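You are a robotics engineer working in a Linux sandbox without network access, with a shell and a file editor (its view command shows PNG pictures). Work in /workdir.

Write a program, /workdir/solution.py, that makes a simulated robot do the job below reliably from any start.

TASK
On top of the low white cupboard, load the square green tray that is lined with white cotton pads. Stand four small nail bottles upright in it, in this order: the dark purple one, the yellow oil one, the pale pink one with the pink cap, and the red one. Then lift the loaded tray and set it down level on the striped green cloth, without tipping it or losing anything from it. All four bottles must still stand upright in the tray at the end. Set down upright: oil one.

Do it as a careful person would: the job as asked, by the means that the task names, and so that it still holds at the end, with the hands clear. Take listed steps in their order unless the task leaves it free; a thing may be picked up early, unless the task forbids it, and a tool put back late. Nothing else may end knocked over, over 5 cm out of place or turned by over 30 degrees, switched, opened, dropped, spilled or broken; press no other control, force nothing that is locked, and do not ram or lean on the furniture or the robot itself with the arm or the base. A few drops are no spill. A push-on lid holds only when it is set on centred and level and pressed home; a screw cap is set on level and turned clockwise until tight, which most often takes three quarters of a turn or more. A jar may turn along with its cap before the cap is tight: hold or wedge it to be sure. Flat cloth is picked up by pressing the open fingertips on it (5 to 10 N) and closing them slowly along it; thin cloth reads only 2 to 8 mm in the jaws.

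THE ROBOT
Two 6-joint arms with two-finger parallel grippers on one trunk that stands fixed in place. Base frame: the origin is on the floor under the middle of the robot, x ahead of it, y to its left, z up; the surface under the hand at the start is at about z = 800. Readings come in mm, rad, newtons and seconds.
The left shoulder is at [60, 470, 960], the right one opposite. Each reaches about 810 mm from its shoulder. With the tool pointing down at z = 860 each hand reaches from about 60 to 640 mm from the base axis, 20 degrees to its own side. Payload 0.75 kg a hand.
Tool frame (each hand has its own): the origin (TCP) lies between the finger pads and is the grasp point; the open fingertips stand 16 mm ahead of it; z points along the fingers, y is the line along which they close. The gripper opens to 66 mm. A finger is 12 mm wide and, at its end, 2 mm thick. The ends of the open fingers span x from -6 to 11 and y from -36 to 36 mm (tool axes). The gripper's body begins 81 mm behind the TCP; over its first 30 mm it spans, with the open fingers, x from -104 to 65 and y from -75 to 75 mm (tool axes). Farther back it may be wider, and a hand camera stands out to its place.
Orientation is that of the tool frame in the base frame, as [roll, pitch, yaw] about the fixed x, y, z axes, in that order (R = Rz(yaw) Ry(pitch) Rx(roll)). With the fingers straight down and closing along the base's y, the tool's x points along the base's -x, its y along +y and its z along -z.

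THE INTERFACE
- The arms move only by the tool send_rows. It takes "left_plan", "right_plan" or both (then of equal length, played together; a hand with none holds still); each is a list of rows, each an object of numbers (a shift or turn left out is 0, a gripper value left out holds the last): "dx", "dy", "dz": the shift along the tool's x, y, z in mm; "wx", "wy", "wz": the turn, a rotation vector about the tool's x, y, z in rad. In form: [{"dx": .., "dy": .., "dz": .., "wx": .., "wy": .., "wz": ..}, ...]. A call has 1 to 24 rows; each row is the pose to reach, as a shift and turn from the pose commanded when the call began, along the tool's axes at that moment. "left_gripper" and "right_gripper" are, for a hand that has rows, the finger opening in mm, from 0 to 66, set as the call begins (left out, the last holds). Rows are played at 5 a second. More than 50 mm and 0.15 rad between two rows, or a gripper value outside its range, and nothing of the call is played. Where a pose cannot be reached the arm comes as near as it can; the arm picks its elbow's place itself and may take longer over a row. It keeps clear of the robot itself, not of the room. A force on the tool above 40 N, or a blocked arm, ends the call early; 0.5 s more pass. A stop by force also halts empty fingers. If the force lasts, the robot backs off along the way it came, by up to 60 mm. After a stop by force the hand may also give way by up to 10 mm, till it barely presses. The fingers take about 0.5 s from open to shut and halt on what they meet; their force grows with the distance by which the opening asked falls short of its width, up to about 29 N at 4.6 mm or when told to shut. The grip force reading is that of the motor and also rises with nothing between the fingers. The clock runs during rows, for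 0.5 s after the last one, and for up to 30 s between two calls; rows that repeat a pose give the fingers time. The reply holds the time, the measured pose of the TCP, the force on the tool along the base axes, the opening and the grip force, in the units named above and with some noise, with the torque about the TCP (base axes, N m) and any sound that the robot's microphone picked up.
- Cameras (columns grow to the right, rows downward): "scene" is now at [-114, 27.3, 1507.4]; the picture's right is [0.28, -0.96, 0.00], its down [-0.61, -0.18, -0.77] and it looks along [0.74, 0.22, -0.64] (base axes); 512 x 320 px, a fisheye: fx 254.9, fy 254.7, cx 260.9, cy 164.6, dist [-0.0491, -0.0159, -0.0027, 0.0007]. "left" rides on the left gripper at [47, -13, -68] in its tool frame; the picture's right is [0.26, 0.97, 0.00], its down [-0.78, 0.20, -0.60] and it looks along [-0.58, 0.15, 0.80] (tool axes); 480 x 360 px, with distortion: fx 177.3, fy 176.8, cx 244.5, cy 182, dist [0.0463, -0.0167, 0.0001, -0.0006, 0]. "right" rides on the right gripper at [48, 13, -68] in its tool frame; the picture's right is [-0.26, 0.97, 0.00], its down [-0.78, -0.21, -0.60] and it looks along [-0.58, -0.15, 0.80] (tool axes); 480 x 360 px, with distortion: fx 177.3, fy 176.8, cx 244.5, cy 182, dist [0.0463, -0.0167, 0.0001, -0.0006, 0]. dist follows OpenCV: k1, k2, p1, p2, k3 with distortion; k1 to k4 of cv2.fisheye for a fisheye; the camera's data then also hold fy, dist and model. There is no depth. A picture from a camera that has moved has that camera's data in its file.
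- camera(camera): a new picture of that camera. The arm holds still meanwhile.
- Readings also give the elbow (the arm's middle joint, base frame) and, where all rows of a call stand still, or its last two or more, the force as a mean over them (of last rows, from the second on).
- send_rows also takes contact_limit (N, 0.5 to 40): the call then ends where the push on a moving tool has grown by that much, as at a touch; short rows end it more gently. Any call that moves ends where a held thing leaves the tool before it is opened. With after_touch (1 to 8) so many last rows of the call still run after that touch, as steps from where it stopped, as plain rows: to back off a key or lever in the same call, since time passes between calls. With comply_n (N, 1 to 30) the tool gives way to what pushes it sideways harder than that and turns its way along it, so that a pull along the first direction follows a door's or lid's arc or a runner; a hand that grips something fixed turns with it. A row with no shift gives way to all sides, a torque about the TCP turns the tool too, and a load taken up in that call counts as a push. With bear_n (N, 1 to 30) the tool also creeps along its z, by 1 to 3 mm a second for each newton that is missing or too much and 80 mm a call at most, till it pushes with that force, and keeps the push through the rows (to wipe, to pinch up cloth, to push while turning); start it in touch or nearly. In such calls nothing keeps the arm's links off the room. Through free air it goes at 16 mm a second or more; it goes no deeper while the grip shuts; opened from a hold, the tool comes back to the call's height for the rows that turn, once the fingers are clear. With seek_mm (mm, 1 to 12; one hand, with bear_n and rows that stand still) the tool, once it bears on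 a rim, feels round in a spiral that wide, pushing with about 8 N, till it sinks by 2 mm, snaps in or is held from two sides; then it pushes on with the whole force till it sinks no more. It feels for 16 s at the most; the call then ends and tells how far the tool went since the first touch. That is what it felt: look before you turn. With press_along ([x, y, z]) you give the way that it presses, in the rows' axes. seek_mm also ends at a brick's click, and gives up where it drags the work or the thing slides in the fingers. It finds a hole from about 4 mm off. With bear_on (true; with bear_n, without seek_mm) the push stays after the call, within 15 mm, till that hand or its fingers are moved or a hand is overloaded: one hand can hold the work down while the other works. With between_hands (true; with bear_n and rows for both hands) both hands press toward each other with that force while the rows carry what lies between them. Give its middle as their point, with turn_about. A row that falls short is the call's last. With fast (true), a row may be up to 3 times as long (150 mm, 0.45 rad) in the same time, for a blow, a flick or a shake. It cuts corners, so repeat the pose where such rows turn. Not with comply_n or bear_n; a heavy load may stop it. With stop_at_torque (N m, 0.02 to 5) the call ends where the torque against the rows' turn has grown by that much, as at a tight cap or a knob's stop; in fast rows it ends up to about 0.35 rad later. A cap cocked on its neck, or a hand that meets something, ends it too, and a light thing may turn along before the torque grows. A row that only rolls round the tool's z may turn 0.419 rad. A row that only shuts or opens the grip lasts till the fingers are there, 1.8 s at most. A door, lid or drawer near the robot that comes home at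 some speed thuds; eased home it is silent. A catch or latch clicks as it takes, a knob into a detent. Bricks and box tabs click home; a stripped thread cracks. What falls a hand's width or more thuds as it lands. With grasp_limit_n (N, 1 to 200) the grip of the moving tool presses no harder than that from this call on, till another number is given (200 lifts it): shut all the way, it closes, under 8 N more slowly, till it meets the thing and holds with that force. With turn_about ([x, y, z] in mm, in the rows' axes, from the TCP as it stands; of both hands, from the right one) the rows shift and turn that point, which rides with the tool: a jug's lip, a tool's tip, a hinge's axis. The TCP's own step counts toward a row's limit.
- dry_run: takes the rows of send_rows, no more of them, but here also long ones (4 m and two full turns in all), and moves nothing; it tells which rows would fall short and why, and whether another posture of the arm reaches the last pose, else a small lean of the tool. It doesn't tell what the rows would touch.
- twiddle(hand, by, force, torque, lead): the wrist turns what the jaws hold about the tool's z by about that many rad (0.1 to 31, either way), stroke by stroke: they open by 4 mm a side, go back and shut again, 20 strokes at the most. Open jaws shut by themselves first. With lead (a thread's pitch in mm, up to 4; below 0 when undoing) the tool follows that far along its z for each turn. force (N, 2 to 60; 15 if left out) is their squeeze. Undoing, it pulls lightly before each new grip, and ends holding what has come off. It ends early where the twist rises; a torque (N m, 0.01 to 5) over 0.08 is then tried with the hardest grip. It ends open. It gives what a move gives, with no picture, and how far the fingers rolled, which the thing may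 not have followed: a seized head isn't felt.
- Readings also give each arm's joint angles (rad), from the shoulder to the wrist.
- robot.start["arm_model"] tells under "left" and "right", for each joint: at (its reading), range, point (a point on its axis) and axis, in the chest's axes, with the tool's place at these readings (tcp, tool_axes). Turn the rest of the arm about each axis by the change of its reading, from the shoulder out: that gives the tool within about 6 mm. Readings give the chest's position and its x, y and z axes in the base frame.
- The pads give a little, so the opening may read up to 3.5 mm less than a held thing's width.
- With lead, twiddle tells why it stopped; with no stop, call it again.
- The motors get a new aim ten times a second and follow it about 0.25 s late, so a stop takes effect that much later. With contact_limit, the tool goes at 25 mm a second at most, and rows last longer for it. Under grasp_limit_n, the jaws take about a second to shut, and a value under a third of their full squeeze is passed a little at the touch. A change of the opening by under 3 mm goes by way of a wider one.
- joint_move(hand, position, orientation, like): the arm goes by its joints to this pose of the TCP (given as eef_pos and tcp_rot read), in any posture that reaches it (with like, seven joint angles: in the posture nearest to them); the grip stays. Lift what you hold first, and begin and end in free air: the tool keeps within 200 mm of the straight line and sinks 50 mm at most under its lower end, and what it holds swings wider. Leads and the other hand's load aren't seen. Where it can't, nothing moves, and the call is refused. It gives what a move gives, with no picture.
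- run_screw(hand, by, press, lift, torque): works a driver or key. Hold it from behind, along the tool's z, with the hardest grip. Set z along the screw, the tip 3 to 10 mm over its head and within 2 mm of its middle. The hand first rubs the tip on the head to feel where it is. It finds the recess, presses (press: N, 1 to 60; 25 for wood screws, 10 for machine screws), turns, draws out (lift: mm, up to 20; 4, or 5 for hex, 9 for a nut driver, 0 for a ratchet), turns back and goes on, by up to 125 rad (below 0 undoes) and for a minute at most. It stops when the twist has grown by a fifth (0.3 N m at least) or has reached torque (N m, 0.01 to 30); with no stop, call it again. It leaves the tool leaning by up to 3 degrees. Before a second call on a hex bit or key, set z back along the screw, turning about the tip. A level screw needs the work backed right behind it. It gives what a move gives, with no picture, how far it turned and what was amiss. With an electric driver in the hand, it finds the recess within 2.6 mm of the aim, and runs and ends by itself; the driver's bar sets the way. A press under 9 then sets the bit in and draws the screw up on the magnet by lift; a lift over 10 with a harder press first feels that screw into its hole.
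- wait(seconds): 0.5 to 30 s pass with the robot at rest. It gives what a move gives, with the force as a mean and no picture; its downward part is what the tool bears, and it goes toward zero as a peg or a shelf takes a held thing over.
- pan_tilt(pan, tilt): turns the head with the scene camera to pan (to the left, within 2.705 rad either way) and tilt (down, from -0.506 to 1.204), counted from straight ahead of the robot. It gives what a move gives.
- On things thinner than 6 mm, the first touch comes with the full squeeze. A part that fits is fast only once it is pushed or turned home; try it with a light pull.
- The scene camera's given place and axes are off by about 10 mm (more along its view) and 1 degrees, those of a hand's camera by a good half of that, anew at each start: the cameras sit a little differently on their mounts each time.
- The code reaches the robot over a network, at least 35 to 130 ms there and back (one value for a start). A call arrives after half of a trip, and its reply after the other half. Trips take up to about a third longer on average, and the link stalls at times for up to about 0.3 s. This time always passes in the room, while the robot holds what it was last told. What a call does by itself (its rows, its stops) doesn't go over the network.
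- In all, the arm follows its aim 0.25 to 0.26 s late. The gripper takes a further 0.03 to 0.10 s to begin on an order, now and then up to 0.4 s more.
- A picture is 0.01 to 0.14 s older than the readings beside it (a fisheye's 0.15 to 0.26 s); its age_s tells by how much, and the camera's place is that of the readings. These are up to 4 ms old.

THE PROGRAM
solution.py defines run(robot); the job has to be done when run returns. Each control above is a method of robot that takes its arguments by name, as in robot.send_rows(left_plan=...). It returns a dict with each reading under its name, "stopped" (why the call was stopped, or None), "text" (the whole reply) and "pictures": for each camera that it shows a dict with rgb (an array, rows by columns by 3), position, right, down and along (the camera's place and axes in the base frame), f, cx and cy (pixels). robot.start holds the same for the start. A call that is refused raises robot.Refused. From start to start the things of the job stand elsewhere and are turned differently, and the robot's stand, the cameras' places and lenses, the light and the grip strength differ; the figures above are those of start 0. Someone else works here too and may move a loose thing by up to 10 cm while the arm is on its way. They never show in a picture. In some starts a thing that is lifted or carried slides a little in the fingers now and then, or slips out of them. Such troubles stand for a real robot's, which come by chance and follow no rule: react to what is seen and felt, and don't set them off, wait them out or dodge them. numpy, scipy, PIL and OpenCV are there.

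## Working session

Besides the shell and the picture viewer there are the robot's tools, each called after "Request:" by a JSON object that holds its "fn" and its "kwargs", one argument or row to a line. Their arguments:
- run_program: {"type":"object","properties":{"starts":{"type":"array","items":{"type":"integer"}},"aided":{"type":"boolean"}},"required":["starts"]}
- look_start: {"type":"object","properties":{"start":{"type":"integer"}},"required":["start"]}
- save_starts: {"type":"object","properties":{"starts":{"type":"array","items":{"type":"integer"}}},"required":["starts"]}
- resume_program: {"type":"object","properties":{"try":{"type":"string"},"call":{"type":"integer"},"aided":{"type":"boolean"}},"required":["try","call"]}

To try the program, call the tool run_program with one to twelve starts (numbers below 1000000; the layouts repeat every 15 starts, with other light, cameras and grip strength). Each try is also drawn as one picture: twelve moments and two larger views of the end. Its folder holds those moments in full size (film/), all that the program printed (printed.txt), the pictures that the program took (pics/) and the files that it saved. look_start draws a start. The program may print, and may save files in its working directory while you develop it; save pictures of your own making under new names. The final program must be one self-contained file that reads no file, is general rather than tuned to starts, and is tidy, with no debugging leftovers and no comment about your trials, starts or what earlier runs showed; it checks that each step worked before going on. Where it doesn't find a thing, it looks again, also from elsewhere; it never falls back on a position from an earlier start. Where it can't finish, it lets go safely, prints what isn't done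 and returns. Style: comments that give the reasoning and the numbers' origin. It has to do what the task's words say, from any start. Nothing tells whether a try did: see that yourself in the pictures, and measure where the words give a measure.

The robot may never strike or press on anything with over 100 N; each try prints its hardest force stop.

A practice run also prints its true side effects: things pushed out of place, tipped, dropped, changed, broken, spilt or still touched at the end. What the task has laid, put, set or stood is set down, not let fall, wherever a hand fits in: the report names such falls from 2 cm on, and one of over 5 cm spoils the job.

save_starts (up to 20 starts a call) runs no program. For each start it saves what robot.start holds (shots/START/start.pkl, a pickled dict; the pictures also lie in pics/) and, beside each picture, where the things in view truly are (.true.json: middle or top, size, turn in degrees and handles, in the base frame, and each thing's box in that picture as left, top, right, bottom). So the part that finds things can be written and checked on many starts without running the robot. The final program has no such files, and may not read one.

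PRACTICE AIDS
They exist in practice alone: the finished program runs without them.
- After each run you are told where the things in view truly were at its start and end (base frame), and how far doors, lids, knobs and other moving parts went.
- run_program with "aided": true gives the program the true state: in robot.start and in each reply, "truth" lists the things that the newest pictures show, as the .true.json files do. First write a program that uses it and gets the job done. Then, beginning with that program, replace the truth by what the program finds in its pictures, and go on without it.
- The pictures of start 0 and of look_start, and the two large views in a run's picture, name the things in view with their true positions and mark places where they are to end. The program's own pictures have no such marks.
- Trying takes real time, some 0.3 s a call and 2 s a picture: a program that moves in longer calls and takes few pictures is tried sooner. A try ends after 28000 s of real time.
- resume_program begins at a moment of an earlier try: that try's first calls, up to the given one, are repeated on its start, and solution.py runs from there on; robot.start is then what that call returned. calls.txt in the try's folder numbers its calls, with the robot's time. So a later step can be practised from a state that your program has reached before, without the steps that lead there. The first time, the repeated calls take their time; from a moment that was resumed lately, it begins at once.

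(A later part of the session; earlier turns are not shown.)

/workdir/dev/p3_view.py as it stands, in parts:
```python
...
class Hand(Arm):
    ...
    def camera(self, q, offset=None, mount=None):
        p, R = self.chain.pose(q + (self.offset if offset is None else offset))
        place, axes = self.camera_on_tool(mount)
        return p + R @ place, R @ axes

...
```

View /tmp/m.png

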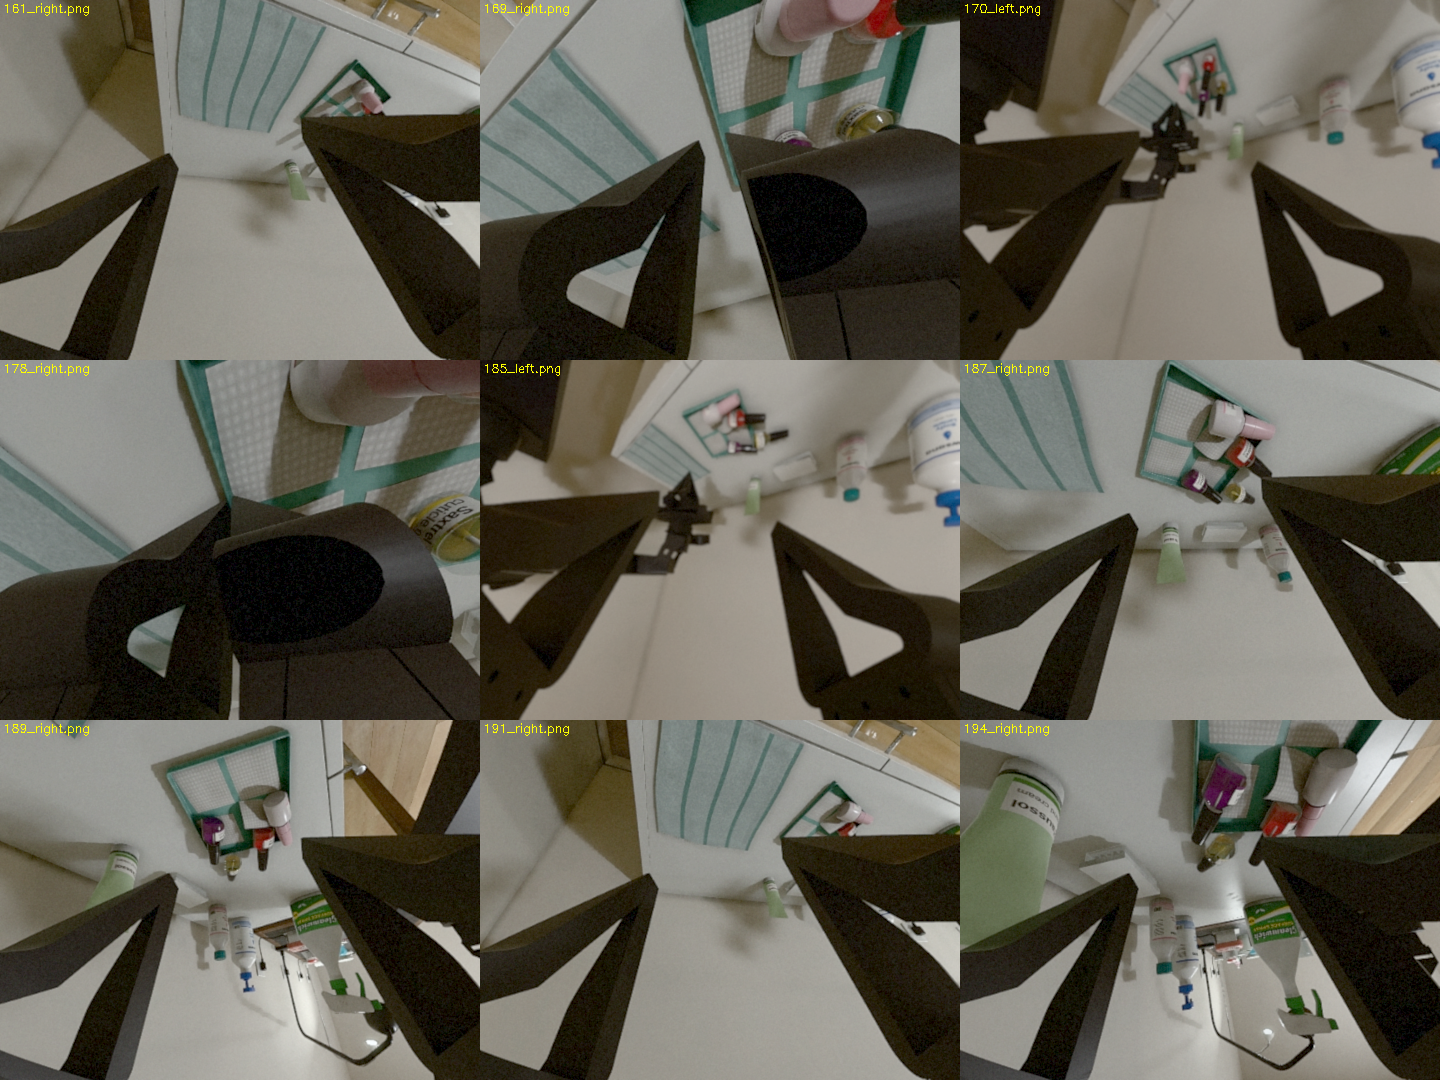

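```bash
cd /workdir/dev; cat mk.sh full.sh tracer.py; cat p2_arm.py; sed -n 290,350p p6_job.py
```

```text
#!/bin/bash
# mk.sh run call 'todo expr'
cat > /workdir/solution.py <<X
import sys; sys.path.insert(0,'/workdir/dev')
import tracer
from inject import *
def run(robot): tracer.run(robot,('$1',$2),$3)
X
#!/bin/bash
printf "import sys; sys.path.insert(0,'/workdir/dev')\nfrom tracer import run\n" > /workdir/solution.py
"""dev wrapper: prints what Job does next to the truth"""
from p6_job import *
import p6_job,pickle,traceback
from spy import Spy
N=dict(purple='plum polish bottle',oil='cuticle oil bottle',pink='pink gel bottle',red='red polish bottle',tray='cotton pad tray',cloth='small terry cloth')
def f(x):
    if isinstance(x,np.ndarray): return '('+','.join('%.1f'%v for v in x)+')'
    return '%.1f'%x if isinstance(x,(float,np.floating)) else str(x)
LOG=open('trace.txt','w')
def say(*a): LOG.write(' '.join(map(f,a))+'\n');LOG.flush()
def foot(t,k):
    return np.array(t['centre'])-[0,0,23 if k in ORDER else 6 if k=='tray' else 3]
def snap(job):
    return pickle.dumps(({h.side:{k:v for k,v in h.__dict__.items() if k not in('robot','reply')} for h in(job.hand,job.watcher)},{k:v for k,v in job.__dict__.items() if k not in('hand','watcher','fit') and not callable(v)}))
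def restore(job,robot,path,call):
    S=pickle.load(open(path,'rb'));H,k=pickle.loads(S[call])
    for h in(job.hand,job.watcher):h.__dict__.update(H[h.side])
    job.__dict__.update({a:b for a,b in k.items() if a in job.__dict__})
SAGS=[];_sag=Pinch.sag
def sag(self,v):
    r=_sag(self,v);SAGS.append(np.degrees(r));return r
Pinch.sag=sag
def run(robot,resume=None,todo=None):
    robot=Spy(robot);T=robot.T;S={}
    if resume:
        robot.start=pickle.load(open(f'/workdir/runs/{resume[0]}/log.pkl','rb'))[0]
    job=Job(robot)
    if resume: restore(job,robot,f'/workdir/runs/{resume[0]}/snaps.pkl',resume[1])
    def clock():return next((r['clock'] for n,a,r in robot.log[::-1] if 'clock' in r),0)
    def tr(k):
        t=T.get(N[k]);return '' if not t else f"true {f(foot(t,k))} tilt {t.get('tilt')} yaw {t.get('yaw')}"
    def wrapm(name,after):
        m=getattr(job,name,None)
        if m is None:return
        def g(*a,**k):
            try:r=m(*a,**k)
            except Mishap as e:
                if not hasattr(e,'said'):say(len(robot.log),name,'MISHAP',str(e)[:200]);e.said=1
                raise
            S[len(robot.log)]=snap(job)
            if after:say(len(robot.log),'%.0fs'%clock(),name,*after(r,*a))
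            return r
        setattr(job,name,g)
    def err(k,p): return p-foot(T[N[k]],k)-(job.table-800)*UP if N[k] in T else p
    def world():
        h=job.held;p,R=job.hand.pose();b=Bottle(h.kind,p+R@h.foot,R@h.axis);return [h.kind,'tool',h.foot,'err',err(h.kind,b.foot),'tilt',np.degrees(b.tilt()),tr(h.kind),'w',job.hand.width]
    def every():return ['tray',err('tray',job.tray[0]),'cloth',err('cloth',job.cloth[0])]+[err(k,job.bottles[k].foot) for k in ORDER]
    wrapm('get_ready',lambda r:['z',job.table]+every()+[np.degrees(job.hand.offset)])
    wrapm('survey',lambda r:every()+[job.stood,job.left_to_do()[:1],tr('tray')])
    wrapm('pick',lambda r,k:world());wrapm('in_hand',lambda r:world())
    wrapm('load',lambda r,k:[k,'in tray',(job.bottles[k].foot-job.tray[0])@job.tray[1],'err',err(k,job.bottles[k].foot),tr(k),'tray',err('tray',job.tray[0]),tr('tray')])
    wrapm('take_wall',lambda r,*a:['tip',job.hand.pose()[0]+job.hand.pose()[1]@FINGER_END-job.table*UP,job.hand.width,job.hand.squeeze,tr('tray')])
    wrapm('check_pinch',lambda r,*a:['tip',job.hand.pose()[0]+job.hand.pose()[1]@FINGER_END-job.table*UP,job.hand.width,job.hand.squeeze,tr('tray'),[T[N[k]]['tilt'] for k in ORDER if N[k] in T],'sag',SAGS[-1]])
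    wrapm('free_hand',lambda r:[]);wrapm('carry_tray',None);wrapm('set_down',None);wrapm('carry',None);wrapm('right_up',lambda r,k:[k,tr(k)]);wrapm('fetch',lambda r,k:[k,job.bottles[k].at(23),job.bottles[k].axis*100,tr(k)]);wrapm('take_fallen',lambda r,*a:world());wrapm('put_down',None)
    try: todo(job) if todo else job.do();say('RESULT',job.left_to_do(),job.upset)
    except Exception as e:
        say(traceback.format_exc());print(repr(e))
    for i,(n,a,r) in enumerate(robot.log):
        if r.get('stopped'):say('STOP',i+1,r['stopped'][:150])
    open('state.pkl','wb').write(snap(job));pickle.dump(S,open('snaps.pkl','wb'))
    robot.save()
from p1_geom import *
#--
# ---------------------------------------------------------------- The arms

JOINTS = [0, 1, 3, 4, 5, 6]     # the third of the seven readings is no joint
MOST_ROWS = 24                  # of one call
# A turn of 1 rad counts as so many mm of way: steps of 30 mm then turn by 0.11 rad, under the 0.15 that a row allows.
TURN_AS_WAY = 280

# A soft joint comes to rest short of its aim: by its sag under the arm's weight, and by its friction against the way it went.
# For each joint, in degrees: the sag, its growth per 100 mm of reach, the friction, and its growth. These are the gaps between
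# aim and reading of the unloaded arm. They are only a first guess, good to LAG_SPREAD; every free move refines them.
LAG = np.radians([[0, 0, 0.1, 0], [-0.7, -0.25, 1.1, 0.12], [0.05, 0, 0.35, 0],
                  [0, 0, 0.2, 0], [-0.15, 0, 0.2, 0], [0, 0, 0.25, 0]])
LAG_SPREAD = np.radians(np.outer([0.05, 0.3, 0.2, 0.15, 0.15, 0.15], [1, 0.4, 0.8, 0.25]))
LAG_NOISE = np.radians(0.22)    # by how much the gap differs from move to move


class Mishap(Exception):
    """A step didn't work; it may be tried again."""


class Chain:
    """An arm's kinematics from robot.start['arm_model']."""

    def __init__(self, model, chest, axes):
        self.at = np.array(model['at'])[JOINTS]
        self.range = np.array(model['range'])[JOINTS]
        self.axes = unit(np.array(model['axis'])[JOINTS] @ axes)
        self.points = np.array(model['point'])[JOINTS] @ axes + chest
        self.tcp = np.array(model['tcp']) @ axes + chest
        self.tool = Rotation.from_matrix((np.array(model['tool_axes']) @ axes).T).as_matrix()
        self.shoulder, elbow, wrist = self.points[[1, 2, 4]]
        self.hand_length = np.linalg.norm(self.tcp - wrist)
        self.full_reach = np.linalg.norm(elbow - self.shoulder) + np.linalg.norm(wrist - elbow)

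    def frames(self, q):
        """The TCP's place and axes, and each joint's axis and point."""
        R, t = np.eye(3), np.zeros(3)
        axes, points = np.empty((6, 3)), np.empty((6, 3))
        for j in range(6):
            axes[j], points[j] = R @ self.axes[j], R @ self.points[j] + t
            R = R @ turn(self.axes[j] * (q[j] - self.at[j]))
            t = points[j] - R @ self.points[j]
        return R @ self.tcp + t, R @ self.tool, axes, points

    def pose(self, q):
        return self.frames(q)[:2]

    def jacobian(self, q):
        p, _, axes, points = self.frames(q)
        return np.vstack([np.cross(axes, p - points).T, axes.T])

    def solve(self, p, R, q):
        """Joint angles near q for this pose, or None. Damped least squares; turns are weighed by the hand's 200 mm."""
        q = np.array(q, float)
        for _ in range(60):
            now, axes_now, axes, points = self.frames(q)
            miss = np.r_[p - now, 200 * turn_of(R @ axes_now.T)]
            if miss @ miss < 1e-4:
                return q
            J = np.vstack([np.cross(axes, now - points).T, 200 * axes.T])
            step = J.T @ np.linalg.solve(J @ J.T + 9 * np.eye(6), miss)
            q = np.clip(q + step * min(1.0, 0.3 / (np.abs(step).max() + 1e-12)), *self.range.T)
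        return None

    def slack(self, p, R):
        """How much farther out the wrist could go at this pose."""
        return self.full_reach - np.linalg.norm(p - self.hand_length * R[:, 2] - self.shoulder)


class Arm:
    """Moves an arm to true poses: it allows for the joints' offsets, and aims ahead by their sag and friction."""

    def __init__(self, robot, side):
        start = robot.start
        self.robot, self.side = robot, side
        self.chain = Chain(start['arm_model'][side], np.array(start['chest position']), np.array(start['chest axes']))
        self.offset = np.zeros(6)       # the joints' true angles less their readings
        self.take(start)
        self.aim = self.q.copy()        # the joint angles last commanded; rows count from their pose
        self.lag, self.lag_doubt = LAG.copy(), LAG_SPREAD[:, :, None] ** 2 * np.eye(4)

    def take(self, reply):
        """Takes the readings. The joint angles are solved from the TCP's pose, which is read more finely than they are."""
        s = self.side
        joints = np.array(reply[s + '_joint angles'])[JOINTS]
        R = Rotation.from_euler('xyz', reply[s + '_tcp_rot']).as_matrix()
        q = self.chain.solve(np.array(reply[s + '_eef_pos'], float), R, joints)
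        self.q = joints if q is None else q
        self.width, self.squeeze = reply[s + '_grip_width'], reply[s + '_finger_force']

    def pose(self):
        return self.chain.pose(self.q + self.offset)

    def play(self, aims, grip=None):
        """One call, with a row for each set of joint angles."""
        p0, R0 = self.chain.pose(self.aim)
        rows = []
        for q in aims:
            p, R = self.chain.pose(q)
            row = np.r_[R0.T @ (p - p0), turn_of(R0.T @ R)]
            rows.append(dict(zip(('dx', 'dy', 'dz', 'wx', 'wy', 'wz'), map(float, row))))
        order = {self.side + '_plan': rows}
        if grip is not None:
            order[self.side + '_gripper'] = float(grip)
        try:
            reply = self.robot.send_rows(**order)
        except self.robot.Refused as refusal:
            raise Mishap('a move of the %s arm was refused: %s' % (self.side, refusal))
        self.take(reply)
        self.aim = self.q.copy() if reply['stopped'] else np.array(aims[-1])
        if reply['stopped']:
            raise Mishap('the %s arm was stopped: %s' % (self.side, reply['stopped']))

    def hold(self, rows, grip):
        """Stands still for so many rows while the fingers move."""
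        self.play([self.aim] * rows, grip)

    def posture(self, p, R):
        """The joint angles for this pose with the wrist bent downward and no joint near its end, or None."""
        if self.chain.slack(p, R) < 8:
            return None
        azimuth = bearing(p - self.chain.hand_length * R[:, 2] - self.chain.shoulder)
        q = self.chain.solve(p, R, [azimuth, 0.3, 1.3, 0, 1.3, wrap(azimuth - bearing(np.cross(R[:, 1], UP)))])
        easy = q is not None and np.abs(q[:, None] - self.chain.range).min() > 0.1 and q[4] > 0.2 and abs(q[3]) < 1.7
        return q if easy else None

    def line(self, p, R, step):
        """Poses on the straight way there, at most step apart."""
        p0, R0 = self.pose()
        w = turn_of(R @ R0.T)
        length = max(np.linalg.norm(p - p0), TURN_AS_WAY * np.linalg.norm(w))
        return [(p0 + (p - p0) * t, turn(w * t) @ R0) for t in eased(length, step)]

    def sweep(self, p, R, step):
        """Poses on the way there with the height changing and all joints turning evenly, which twists none past its end."""
        start, end = self.q + self.offset, self.posture(p, R)
        if end is None:
            raise Mishap('the %s arm cannot reach %s' % (self.side, np.round(p)))
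        rates = np.array([self.chain.jacobian(start + t * (end - start)) @ (end - start) for t in (0, 0.5, 1)])
        length = max(np.linalg.norm(rates[:, :3], axis=1).max(), TURN_AS_WAY * np.linalg.norm(rates[:, 3:], axis=1).max())
        poses, z = [], self.pose()[0][2]
        for t in eased(length, step):
            place, axes = self.chain.pose(start + t * (end - start))
            poses.append((np.r_[place[:2], z + t * (p[2] - z)], axes))
        return poses

    def joints(self, poses):
        """The joints' readings along these true poses."""
        q, path = self.q + self.offset, []
        for p, R in poses:
            q = self.chain.solve(p, R, q)
            if q is None:
                raise Mishap('the %s arm cannot reach %s' % (self.side, np.round(p)))
            path.append(q - self.offset)
        return path

    def lag_terms(self, q, way):
        """What the columns of LAG are multiplied by; reach is counted from 500 mm, the middle of the work."""
        wrist = self.chain.frames(q)[3][4]
        out = np.full(6, (apart(wrist, self.chain.shoulder) - 500) / 100)
        return np.stack([np.ones(6), out, way, way * out], 1)

    def lead(self, q, way):
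        """How far beyond q to aim when the joints come there turning this way (1, -1 or 0 each)."""
        return (self.lag * self.lag_terms(q, way)).sum(1)

    def learn(self, q, way, lag, joints):
        """A Kalman step on the lag of these joints. A surprise counts for a degree at most, as it may be a touch."""
        terms = self.lag_terms(q, way)
        for j in joints:
            gain = self.lag_doubt[j] @ terms[j]
            gain /= terms[j] @ gain + LAG_NOISE ** 2
            self.lag[j] += gain * np.clip(lag[j] - self.lag[j] @ terms[j], -0.015, 0.015)
            self.lag_doubt[j] -= np.outer(gain, terms[j] @ self.lag_doubt[j])

    def follow(self, poses, grip=None, free=True, again=None):
        """Goes through the poses. free: nothing is touched or weighs on the hand, so the move tells of the joints' lag.
        Gives by how much each joint fell short; passed as again, most of that is added to the next try."""
        path = self.joints(poses)
        aims, before, first, way = [], self.q, self.q, np.zeros(6)
        for q in path:
            way = np.where(np.abs(q - before) > np.radians(0.03), np.sign(q - before), way)
            if not aims:        # a first row takes up most of the friction, so that all joints start together
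                aims.append(before + self.lead(before, 0.85 * way))
            aims.append(q + self.lead(q, way))
            before = q
        if again is not None:
            aims[-1] += 0.8 * again * (again * way > 0)
        # Two rows let the arm, 0.25 s late, arrive. The last one drops the lead against friction, or the arm would creep on.
        last = aims[-1]
        aims += [last, last, path[-1] + self.lead(path[-1], 0 * way)]
        for k in range(0, len(aims), MOST_ROWS):
            self.play(aims[k:k + MOST_ROWS], None if k else grip)
        if free:
            self.learn(self.q, way, last - self.q, np.flatnonzero((self.q - first) * way > np.radians(0.15)))
        short = last - self.q - self.lead(self.q, way)
        return short * (short * way > 0)

    def move(self, p, R=None, step=30.0, within=None, grip=None, free=True):
        """Goes straight to p, R, at most step mm a row. With within, it corrects itself till it is that near."""
        R = self.pose()[1] if R is None else R
        short = self.follow(self.line(p, R, step), grip, free)
        for _ in range(3):
            if within is None or np.linalg.norm(self.pose()[0] - p) < within:
                break
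            short = self.follow(self.line(p, R, step), None, free, short)
                self.find_bottle(kind, [view, self.watcher.look()])
        raise Mishap('the %s bottle does not stay where it is' % kind)

    def pick(self, kind):
        """Takes the bottle by its cap. The camera centres the fingers to 1 mm, so that neither tips it as they shut."""
        self.approach(kind)
        hand, bottle, (p, R) = self.hand, self.bottles[kind], self.cap_grip(kind)
        hand.move(p, R, step=12)
        for _ in range(4):
            view = hand.look()
            seen, agree = fit_cap([view], bottle, (6, 6, 1.5, 0.01, 0.01, 0.01))
            if not agree and cap_scores([view], kind, bottle.foot[None, None], UP).max() < 0.05:
                raise Mishap('the %s bottle is not between the fingers' % kind)
            self.bottles[kind] = bottle = seen if agree else bottle
            p = bottle.at(GRIP_HEIGHT) - R @ PAD
            if (np.abs((p - hand.pose()[0]) @ R) < [2.5, 1.0, 2.5]).all():
                break
            hand.move(p, R, step=6)
        self.grip(bottle)
        self.home = bottle.foot

    def grip(self, bottle):
        self.hand.hold(4, 0)
        if not self.holding():
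            self.hand.hold(3, OPEN_PLACE)
            raise Mishap('the fingers missed the %s bottle' % bottle.kind)
        self.held, self.held_width = gripped(bottle.seen_from(*self.hand.pose())), self.hand.width

    def holding(self):
        """The opening fits a bottle: from the cap's thin end, less what the pads give, to the body."""
        return 12 < self.hand.width < 2 * BODY_RADIUS + 1

    def in_hand(self):
        """Sees where the bottle now sits in the fingers: it can slide and turn in their middle plane only. Gives the view."""
        p, R = self.hand.pose()
        if not self.holding():
            raise Mishap('the %s bottle has slipped out' % self.held.kind)
        view, was = self.hand.look(), self.held.placed(p, R)
        axes = np.c_[np.cross(R[:, 1], was.axis), R[:, 1], was.axis]
        fits = [fit_cap([view], was.varied(-slide * was.axis), (1, 1, 4, 0.002, 0.04, 0.002), axes) for slide in (0, 7, 14, 21)]
        bottle, agree = max(fits, key=lambda f: f[0].support)
        if not agree:       # the fingers close further as the cap slides down in them; 0.3 mm may be their pads settling
            bottle = was.varied(-max(self.held_width - self.hand.width - 0.3, 0) / CAP_TAPER * was.axis)
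        self.held, self.held_width = gripped(bottle.seen_from(p, R)), self.hand.width
        return view

    def too_low(self):
        """By how much the held bottle hangs under the height at which it is carried."""
        return self.table + CARRY - self.held.placed(*self.hand.pose()).foot[2]

    def lift(self):
        self.hand.move(self.hand.pose()[0] + self.too_low() * UP, step=6, within=3)
        return self.in_hand()

    def choose_spot(self):
        """The held bottle's place in the tray, in the tray's frame."""
        spots = tray_spots(self.tray, self.wall)
        placed = [self.bottles[k] for k in ORDER if k != self.held.kind and self.loaded(k)]
        for bottle in placed:
            spots.pop(int(np.argmin([apart(s, bottle.foot) for s in spots])))
        waiting = [b for b in map(self.bottles.get, ORDER) if b not in placed]
```

```bash
cd /workdir; cp solution.py dev/final_029.py; cat > solution.py <<'X'
import numpy as np, pickle
N=['plum polish bottle','cuticle oil bottle','pink gel bottle','red polish bottle','cotton pad tray']
def show(r):
    for t in r.get('truth',[]):
        if t['name'] in N: print('  ',t['name'],t['centre'],t.get('tilt'),t.get('yaw'))
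def run(robot):
    s=robot.start
    print({k:v for k,v in s.items() if k.startswith('right_') or k in('stopped','clock')})
    r=robot.camera(camera='left'); show(r)
    r=robot.camera(camera='right')
    r=robot.camera(camera='scene')
    r=robot.wait(seconds=2)
    print({k:v for k,v in r.items() if k.startswith('right_') or k in('stopped','clock')})
    r=robot.camera(camera='left'); show(r)
    r=robot.camera(camera='right')
X
```

```text
(no output)
```

Request:
{"fn": "resume_program", "kwargs": {
  "try": "029_start10010",
  "call": 152,
  "aided": true
}}

```text
start 10010: the program ran to its end; ended at 277 s after 6 calls; force stops 0; side effects: red polish tipped; plum polish tipped; pink gel tipped; cuticle oil tipped; picture: runs/030_start10010/film.png
truly, at the start (base frame, mm): plum polish bottle middle [545.0, -90.0, 823.0], turned -90.0 degrees; pad tray top [431.0, -25.0, 804.0], turned -107.0 degrees; cuticle oil bottle middle [545.0, 10.0, 823.0], turned -90.0 degrees; pink gel bottle middle [500.0, 100.0, 823.0], turned -90.0 degrees; red polish bottle middle [390.0, 110.0, 823.0], turned -90.0 degrees; cotton pad tray middle [431.0, -25.0, 806.0], turned -107.0 degrees; small terry cloth middle [427.0, -252.0, 803.0], its own corners [[328.0, -148.0, 803.0], [322.0, -346.0, 803.0], [521.0, -352.0, 803.0], [527.0, -155.0, 803.0]], 100% lying open; red polish brush middle [390.0, 110.0, 841.0], turned -90.0 degrees; spray bottle trigger middle [363.0, 310.0, 1025.0], turned to -0.0 degrees (shut 0.0, open 20.0); pink gel brush middle [500.0, 100.0, 841.0], turned -90.0 degrees; cotton pad middle [414.0, 8.0, 802.0], its own corners [[399.0, 43.0, 802.0], [383.0, -4.0, 802.0], [428.0, -27.0, 802.0], [444.0, 20.0, 802.0]],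 100% lying open; cotton pad middle [397.0, -50.0, 802.0], its own corners [[380.0, -15.0, 802.0], [367.0, -63.0, 802.0], [413.0, -84.0, 802.0], [427.0, -35.0, 802.0]], 100% lying open; spray bottle middle [400.0, 310.0, 935.0], turned 0.0 degrees; cotton pad middle [455.0, -66.0, 802.0], its own corners [[435.0, -34.0, 802.0], [426.0, -83.0, 802.0], [475.0, -99.0, 802.0], [483.0, -49.0, 802.0]], 100% lying open; plum polish brush middle [545.0, -90.0, 841.0], turned -90.0 degrees; cuticle oil brush middle [545.0, 10.0, 841.0], turned -90.0 degrees
truly, at the end (base frame, mm): plum polish bottle middle [482.0, -15.0, 817.0], turned -44.0 degrees; pad tray top [435.0, -18.0, 804.0], turned -106.0 degrees; cuticle oil bottle middle [493.0, 54.0, 821.0], turned -18.0 degrees; pink gel bottle middle [391.0, 7.0, 817.0], turned -178.0 degrees; red polish bottle middle [427.0, 38.0, 819.0], turned -39.0 degrees; cotton pad tray middle [435.0, -18.0, 806.0], turned -106.0 degrees; small terry cloth middle [427.0, -252.0, 803.0], its own corners [[328.0, -148.0, 803.0], [322.0, -346.0, 803.0], [521.0, -352.0, 803.0], [527.0, -155.0, 803.0]], 100% lying open; cotton pad middle [400.0, -46.0, 802.0], its own corners [[379.0, -14.0, 802.0], [372.0, -64.0, 802.0], [421.0, -77.0, 802.0], [428.0, -27.0, 802.0]], 100% lying open; cotton pad middle [457.0, -62.0, 802.0], its own corners [[436.0, -30.0, 802.0], [429.0, -80.0, 802.0], [478.0, -94.0, 802.0], [484.0, -44.0, 802.0]], 100% lying open; cotton pad middle [414.0, 4.0, 807.0], its own corners [[402.0, 35.0, 802.0], [386.0, -3.0, 802.0], [430.0, -28.0, 803.0], [441.0, 11.0, 804.0]], 97% lying open; cotton pad middle [475.0, -2.0, 802.0], its own corners [[455.0, 31.0, 802.0], [446.0, -19.0, 802.0], [494.0, -35.0, 802.0], [503.0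, 15.0, 802.0]], 100% lying open; pink gel brush middle [392.0, 25.0, 818.0], turned -178.0 degrees; plum polish brush middle [492.0, 0.0, 818.0], turned -44.0 degrees; red polish brush middle [434.0, 54.0, 822.0], turned -39.0 degrees; spray bottle trigger middle [363.0, 310.0, 1025.0], turned to -0.0 degrees (shut 0.0, open 20.0); cuticle oil brush middle [502.0, 69.0, 817.0], turned -18.0 degrees
truly, parts that move: spray bottle trigger turns from 0 (shut) to 20 (open) degrees: -0 at the start, -0 to -0 on the way, -0 at the end; body lotion pump bottle pump slides from 0 (shut) to 13 (open) mm: -0 at the start, -0 to -0 on the way, -0 at the end
{'stopped': 'stopped in row 1 (right hand): the held thing left the tool; the commanded pose is now the measured one', 'clock': 273.7, 'right_eef_pos': [414.8, -80.5, 856.0], 'right_tcp_rot': [3.081, -0.018, 2.829], 'right_force': [-6.7, -7.2, -2.5], 'right_moment': [0.22, -0.26, 0.0], 'right_grip_width': 0.0, 'right_finger_force': 25.8, 'right_joint angles': [0.817, 0.681, 0.0, 1.23, 0.045, 1.183, 1.112], 'right_elbow': [220.9, -298.9, 1156.0]}
   plum polish bottle [482.0, -15.0, 817.0] 87 -44.0
   cuticle oil bottle [493.0, 54.0, 821.0] 106 -18.0
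   pink gel bottle [391.0, 7.0, 817.0] 88 -178.0
   red polish bottle [427.0, 38.0, 819.0] 81 -39.0
   cotton pad tray [435.0, -18.0, 806.0] 0 -106.0
{'stopped': None, 'clock': 276.5, 'right_eef_pos': [415.0, -80.2, 856.3], 'right_tcp_rot': [3.081, -0.018, 2.829], 'right_force': [-5.7, -4.8, -0.6], 'right_mean force': [-5.54, -6.11, -1.74], 'right_moment': [0.23, -0.24, 0.0], 'right_grip_width': 0.0, 'right_finger_force': 25.7, 'right_joint angles': [0.817, 0.681, 0.0, 1.23, 0.045, 1.183, 1.112], 'right_elbow': [220.9, -298.9, 1156.0]}
   plum polish bottle [482.0, -15.0, 817.0] 87 -44.0
   cuticle oil bottle [493.0, 54.0, 821.0] 106 -18.0
   pink gel bottle [391.0, 7.0, 817.0] 88 -178.0
   red polish bottle [427.0, 38.0, 819.0] 81 -39.0
   cotton pad tray [435.0, -18.0, 806.0] 0 -106.0
```

Request:
{"fn": "resume_program", "kwargs": {
  "try": "029_start10010",
  "call": 150,
  "aided": true
}}

```text
start 10010: the program ran to its end; ended at 274 s after 6 calls; force stops 0; side effects: pad tray is still touched; cotton pad is still touched; picture: runs/031_start10010/film.png
truly, at the start (base frame, mm): plum polish bottle middle [545.0, -90.0, 823.0], turned -90.0 degrees; pad tray top [431.0, -25.0, 804.0], turned -107.0 degrees; cuticle oil bottle middle [545.0, 10.0, 823.0], turned -90.0 degrees; pink gel bottle middle [500.0, 100.0, 823.0], turned -90.0 degrees; red polish bottle middle [390.0, 110.0, 823.0], turned -90.0 degrees; cotton pad tray middle [431.0, -25.0, 806.0], turned -107.0 degrees; small terry cloth middle [427.0, -252.0, 803.0], its own corners [[328.0, -148.0, 803.0], [322.0, -346.0, 803.0], [521.0, -352.0, 803.0], [527.0, -155.0, 803.0]], 100% lying open; red polish brush middle [390.0, 110.0, 841.0], turned -90.0 degrees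; spray bottle trigger middle [363.0, 310.0, 1025.0], turned to -0.0 degrees (shut 0.0, open 20.0); pink gel brush middle [500.0, 100.0, 841.0], turned -90.0 degrees; cotton pad middle [414.0, 8.0, 802.0], its own corners [[399.0, 43.0, 802.0], [383.0, -4.0, 802.0], [428.0, -27.0, 802.0], [444.0, 20.0, 802.0]], 100% lying open; cotton pad middle [397.0, -50.0, 802.0], its own corners [[380.0, -15.0, 802.0], [367.0, -63.0, 802.0], [413.0, -84.0, 802.0], [427.0, -35.0, 802.0]], 100% lying open; spray bottle middle [400.0, 310.0, 935.0], turned 0.0 degrees; cotton pad middle [455.0, -66.0, 802.0], its own corners [[435.0, -34.0, 802.0], [426.0, -83.0, 802.0], [475.0, -99.0, 802.0], [483.0, -49.0, 802.0]], 100% lying open; plum polish brush middle [545.0, -90.0, 841.0], turned -90.0 degrees; cuticle oil brush middle [545.0, 10.0, 841.0], turned -90.0 degrees
truly, at the end (base frame, mm): plum polish bottle middle [465.0, -51.0, 852.0], turned -82.0 degrees; pad tray top [432.0, -23.0, 831.0], turned -107.0 degrees; cuticle oil bottle middle [474.0, 0.0, 852.0], turned -56.0 degrees; pink gel bottle middle [390.0, -29.0, 853.0], turned -89.0 degrees; red polish bottle middle [411.0, 17.0, 852.0], turned -95.0 degrees; cotton pad tray middle [432.0, -23.0, 833.0], turned -107.0 degrees; small terry cloth middle [427.0, -252.0, 803.0], its own corners [[328.0, -148.0, 803.0], [322.0, -346.0, 803.0], [521.0, -352.0, 803.0], [527.0, -155.0, 803.0]], 100% lying open; cotton pad middle [397.0, -52.0, 830.0], its own corners [[380.0, -18.0, 829.0], [368.0, -66.0, 830.0], [414.0, -83.0, 830.0], [426.0, -38.0, 829.0]], 100% lying open; cotton pad middle [455.0, -68.0, 830.0], its own corners [[435.0, -36.0, 829.0], [427.0, -86.0, 830.0], [475.0, -99.0, 838.0], [483.0, -51.0, 829.0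]], 100% lying open; plum polish brush middle [466.0, -50.0, 870.0], turned -82.0 degrees; pink gel brush middle [390.0, -29.0, 870.0], turned -89.0 degrees; cotton pad middle [413.0, 6.0, 828.0], its own corners [[399.0, 41.0, 828.0], [383.0, -7.0, 829.0], [428.0, -30.0, 829.0], [444.0, 18.0, 828.0]], 100% lying open; cotton pad middle [471.0, -11.0, 828.0], its own corners [[453.0, 23.0, 828.0], [441.0, -26.0, 829.0], [489.0, -45.0, 829.0], [500.0, 5.0, 828.0]], 100% lying open; red polish brush middle [411.0, 17.0, 869.0], turned -95.0 degrees; cuticle oil brush middle [474.0, 0.0, 869.0], turned -56.0 degrees; spray bottle trigger middle [363.0, 310.0, 1025.0], turned to -0.0 degrees (shut 0.0, open 20.0)
truly, parts that move: spray bottle trigger turns from 0 (shut) to 20 (open) degrees: -0 at the start, -0 to -0 on the way, -0 at the end; body lotion pump bottle pump slides from 0 (shut) to 13 (open) mm: -0 at the start, -0 to -0 on the way, -0 at the end
{'stopped': None, 'clock': 271.1, 'right_eef_pos': [413.9, -84.4, 846.2], 'right_tcp_rot': [3.103, -0.028, 2.829], 'right_force': [-4.4, -4.7, -6.8], 'right_moment': [-0.13, -0.1, 0.02], 'right_grip_width': 0.3, 'right_finger_force': 33.0, 'right_joint angles': [0.813, 0.698, 0.0, 1.234, 0.045, 1.189, 1.108], 'right_elbow': [223.9, -296.9, 1151.0]}
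   plum polish bottle [465.0, -51.0, 851.0] 2 -82.0
   cuticle oil bottle [473.0, -1.0, 851.0] 2 -56.0
   pink gel bottle [389.0, -30.0, 852.0] 2 -89.0
   red polish bottle [411.0, 17.0, 851.0] 1 -95.0
   cotton pad tray [431.0, -23.0, 832.0] 1 -107.0
{'stopped': None, 'clock': 273.9, 'right_eef_pos': [414.3, -83.6, 847.0], 'right_tcp_rot': [3.101, -0.026, 2.829], 'right_force': [-1.7, -3.1, -5.7], 'right_mean force': [-3.2, -3.27, -5.57], 'right_moment': [-0.13, -0.07, 0.02], 'right_grip_width': 0.3, 'right_finger_force': 33.3, 'right_joint angles': [0.813, 0.698, 0.0, 1.232, 0.045, 1.189, 1.108], 'right_elbow': [223.9, -297.0, 1152.0]}
   plum polish bottle [465.0, -51.0, 852.0] 2 -82.0
   cuticle oil bottle [474.0, 0.0, 852.0] 1 -56.0
   pink gel bottle [390.0, -29.0, 853.0] 1 -89.0
   red polish bottle [411.0, 17.0, 852.0] 1 -95.0
   cotton pad tray [432.0, -23.0, 833.0] 1 -107.0
```

Request:
{"fn": "resume_program", "kwargs": {
  "try": "029_start10010",
  "call": 151,
  "aided": true
}}

```text
start 10010: the program ran to its end; ended at 276 s after 6 calls; force stops 0; side effects: red polish tipped; plum polish tipped; pink gel tipped; cuticle oil tipped; picture: runs/032_start10010/film.png
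truly, at the start (base frame, mm): plum polish bottle middle [545.0, -90.0, 823.0], turned -90.0 degrees; pad tray top [431.0, -25.0, 804.0], turned -107.0 degrees; cuticle oil bottle middle [545.0, 10.0, 823.0], turned -90.0 degrees; pink gel bottle middle [500.0, 100.0, 823.0], turned -90.0 degrees; red polish bottle middle [390.0, 110.0, 823.0], turned -90.0 degrees; cotton pad tray middle [431.0, -25.0, 806.0], turned -107.0 degrees; small terry cloth middle [427.0, -252.0, 803.0], its own corners [[328.0, -148.0, 803.0], [322.0, -346.0, 803.0], [521.0, -352.0, 803.0], [527.0, -155.0, 803.0]], 100% lying open; red polish brush middle [390.0, 110.0, 841.0], turned -90.0 degrees; spray bottle trigger middle [363.0, 310.0, 1025.0], turned to -0.0 degrees (shut 0.0, open 20.0); pink gel brush middle [500.0, 100.0, 841.0], turned -90.0 degrees; cotton pad middle [414.0, 8.0, 802.0], its own corners [[399.0, 43.0, 802.0], [383.0, -4.0, 802.0], [428.0, -27.0, 802.0], [444.0, 20.0, 802.0]], 100% lying open; cotton pad middle [397.0, -50.0, 802.0], its own corners [[380.0, -15.0, 802.0], [367.0, -63.0, 802.0], [413.0, -84.0, 802.0], [427.0, -35.0, 802.0]], 100% lying open; spray bottle middle [400.0, 310.0, 935.0], turned 0.0 degrees; cotton pad middle [455.0, -66.0, 802.0], its own corners [[435.0, -34.0, 802.0], [426.0, -83.0, 802.0], [475.0, -99.0, 802.0], [483.0, -49.0, 802.0]], 100% lying open; plum polish brush middle [545.0, -90.0, 841.0], turned -90.0 degrees; cuticle oil brush middle [545.0, 10.0, 841.0], turned -90.0 degrees
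truly, at the end (base frame, mm): plum polish bottle middle [482.0, -15.0, 817.0], turned -44.0 degrees; pad tray top [435.0, -18.0, 804.0], turned -106.0 degrees; cuticle oil bottle middle [493.0, 54.0, 821.0], turned -18.0 degrees; pink gel bottle middle [391.0, 7.0, 817.0], turned -178.0 degrees; red polish bottle middle [427.0, 38.0, 819.0], turned -39.0 degrees; cotton pad tray middle [435.0, -18.0, 806.0], turned -106.0 degrees; small terry cloth middle [427.0, -252.0, 803.0], its own corners [[328.0, -148.0, 803.0], [322.0, -346.0, 803.0], [521.0, -352.0, 803.0], [527.0, -155.0, 803.0]], 100% lying open; cotton pad middle [400.0, -46.0, 802.0], its own corners [[379.0, -14.0, 802.0], [372.0, -64.0, 802.0], [421.0, -77.0, 802.0], [428.0, -27.0, 802.0]], 100% lying open; cotton pad middle [457.0, -62.0, 802.0], its own corners [[436.0, -30.0, 802.0], [429.0, -80.0, 802.0], [478.0, -94.0, 802.0], [484.0, -44.0, 802.0]], 100% lying open; cotton pad middle [414.0, 4.0, 807.0], its own corners [[402.0, 35.0, 802.0], [386.0, -3.0, 802.0], [430.0, -28.0, 803.0], [441.0, 11.0, 804.0]], 97% lying open; cotton pad middle [475.0, -2.0, 802.0], its own corners [[455.0, 31.0, 802.0], [446.0, -19.0, 802.0], [494.0, -35.0, 802.0], [503.0, 15.0, 802.0]], 100% lying open; pink gel brush middle [392.0, 25.0, 818.0], turned -178.0 degrees; plum polish brush middle [492.0, 0.0, 818.0], turned -44.0 degrees; red polish brush middle [434.0, 54.0, 822.0], turned -39.0 degrees; spray bottle trigger middle [363.0, 310.0, 1025.0], turned to -0.0 degrees (shut 0.0, open 20.0); cuticle oil brush middle [502.0, 69.0, 817.0], turned -18.0 degrees
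truly, parts that move: spray bottle trigger turns from 0 (shut) to 20 (open) degrees: -0 at the start, -0 to -0 on the way, -0 at the end
{'stopped': None, 'clock': 272.9, 'right_eef_pos': [415.3, -80.1, 856.7], 'right_tcp_rot': [3.081, -0.018, 2.829], 'right_force': [7.7, 7.3, 1.7], 'right_moment': [-0.27, 0.22, 0.05], 'right_grip_width': 0.0, 'right_finger_force': 25.8, 'right_joint angles': [0.815, 0.681, 0.0, 1.229, 0.045, 1.185, 1.112], 'right_elbow': [220.9, -298.9, 1156.0]}
   plum polish bottle [482.0, -15.0, 817.0] 87 -44.0
   cuticle oil bottle [493.0, 54.0, 821.0] 106 -18.0
   pink gel bottle [391.0, 7.0, 817.0] 88 -178.0
   red polish bottle [427.0, 38.0, 819.0] 81 -39.0
   cotton pad tray [435.0, -18.0, 806.0] 0 -106.0
{'stopped': None, 'clock': 275.7, 'right_eef_pos': [415.0, -80.2, 855.8], 'right_tcp_rot': [3.081, -0.018, 2.829], 'right_force': [6.4, 5.5, 2.4], 'right_mean force': [6.85, 6.65, 2.24], 'right_moment': [-0.22, 0.18, 0.03], 'right_grip_width': 0.0, 'right_finger_force': 26.2, 'right_joint angles': [0.817, 0.681, 0.0, 1.23, 0.045, 1.183, 1.112], 'right_elbow': [220.9, -298.9, 1156.0]}
   plum polish bottle [482.0, -15.0, 817.0] 87 -44.0
   cuticle oil bottle [493.0, 54.0, 821.0] 106 -18.0
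   pink gel bottle [391.0, 7.0, 817.0] 88 -178.0
   red polish bottle [427.0, 38.0, 819.0] 81 -39.0
   cotton pad tray [435.0, -18.0, 806.0] 0 -106.0
```

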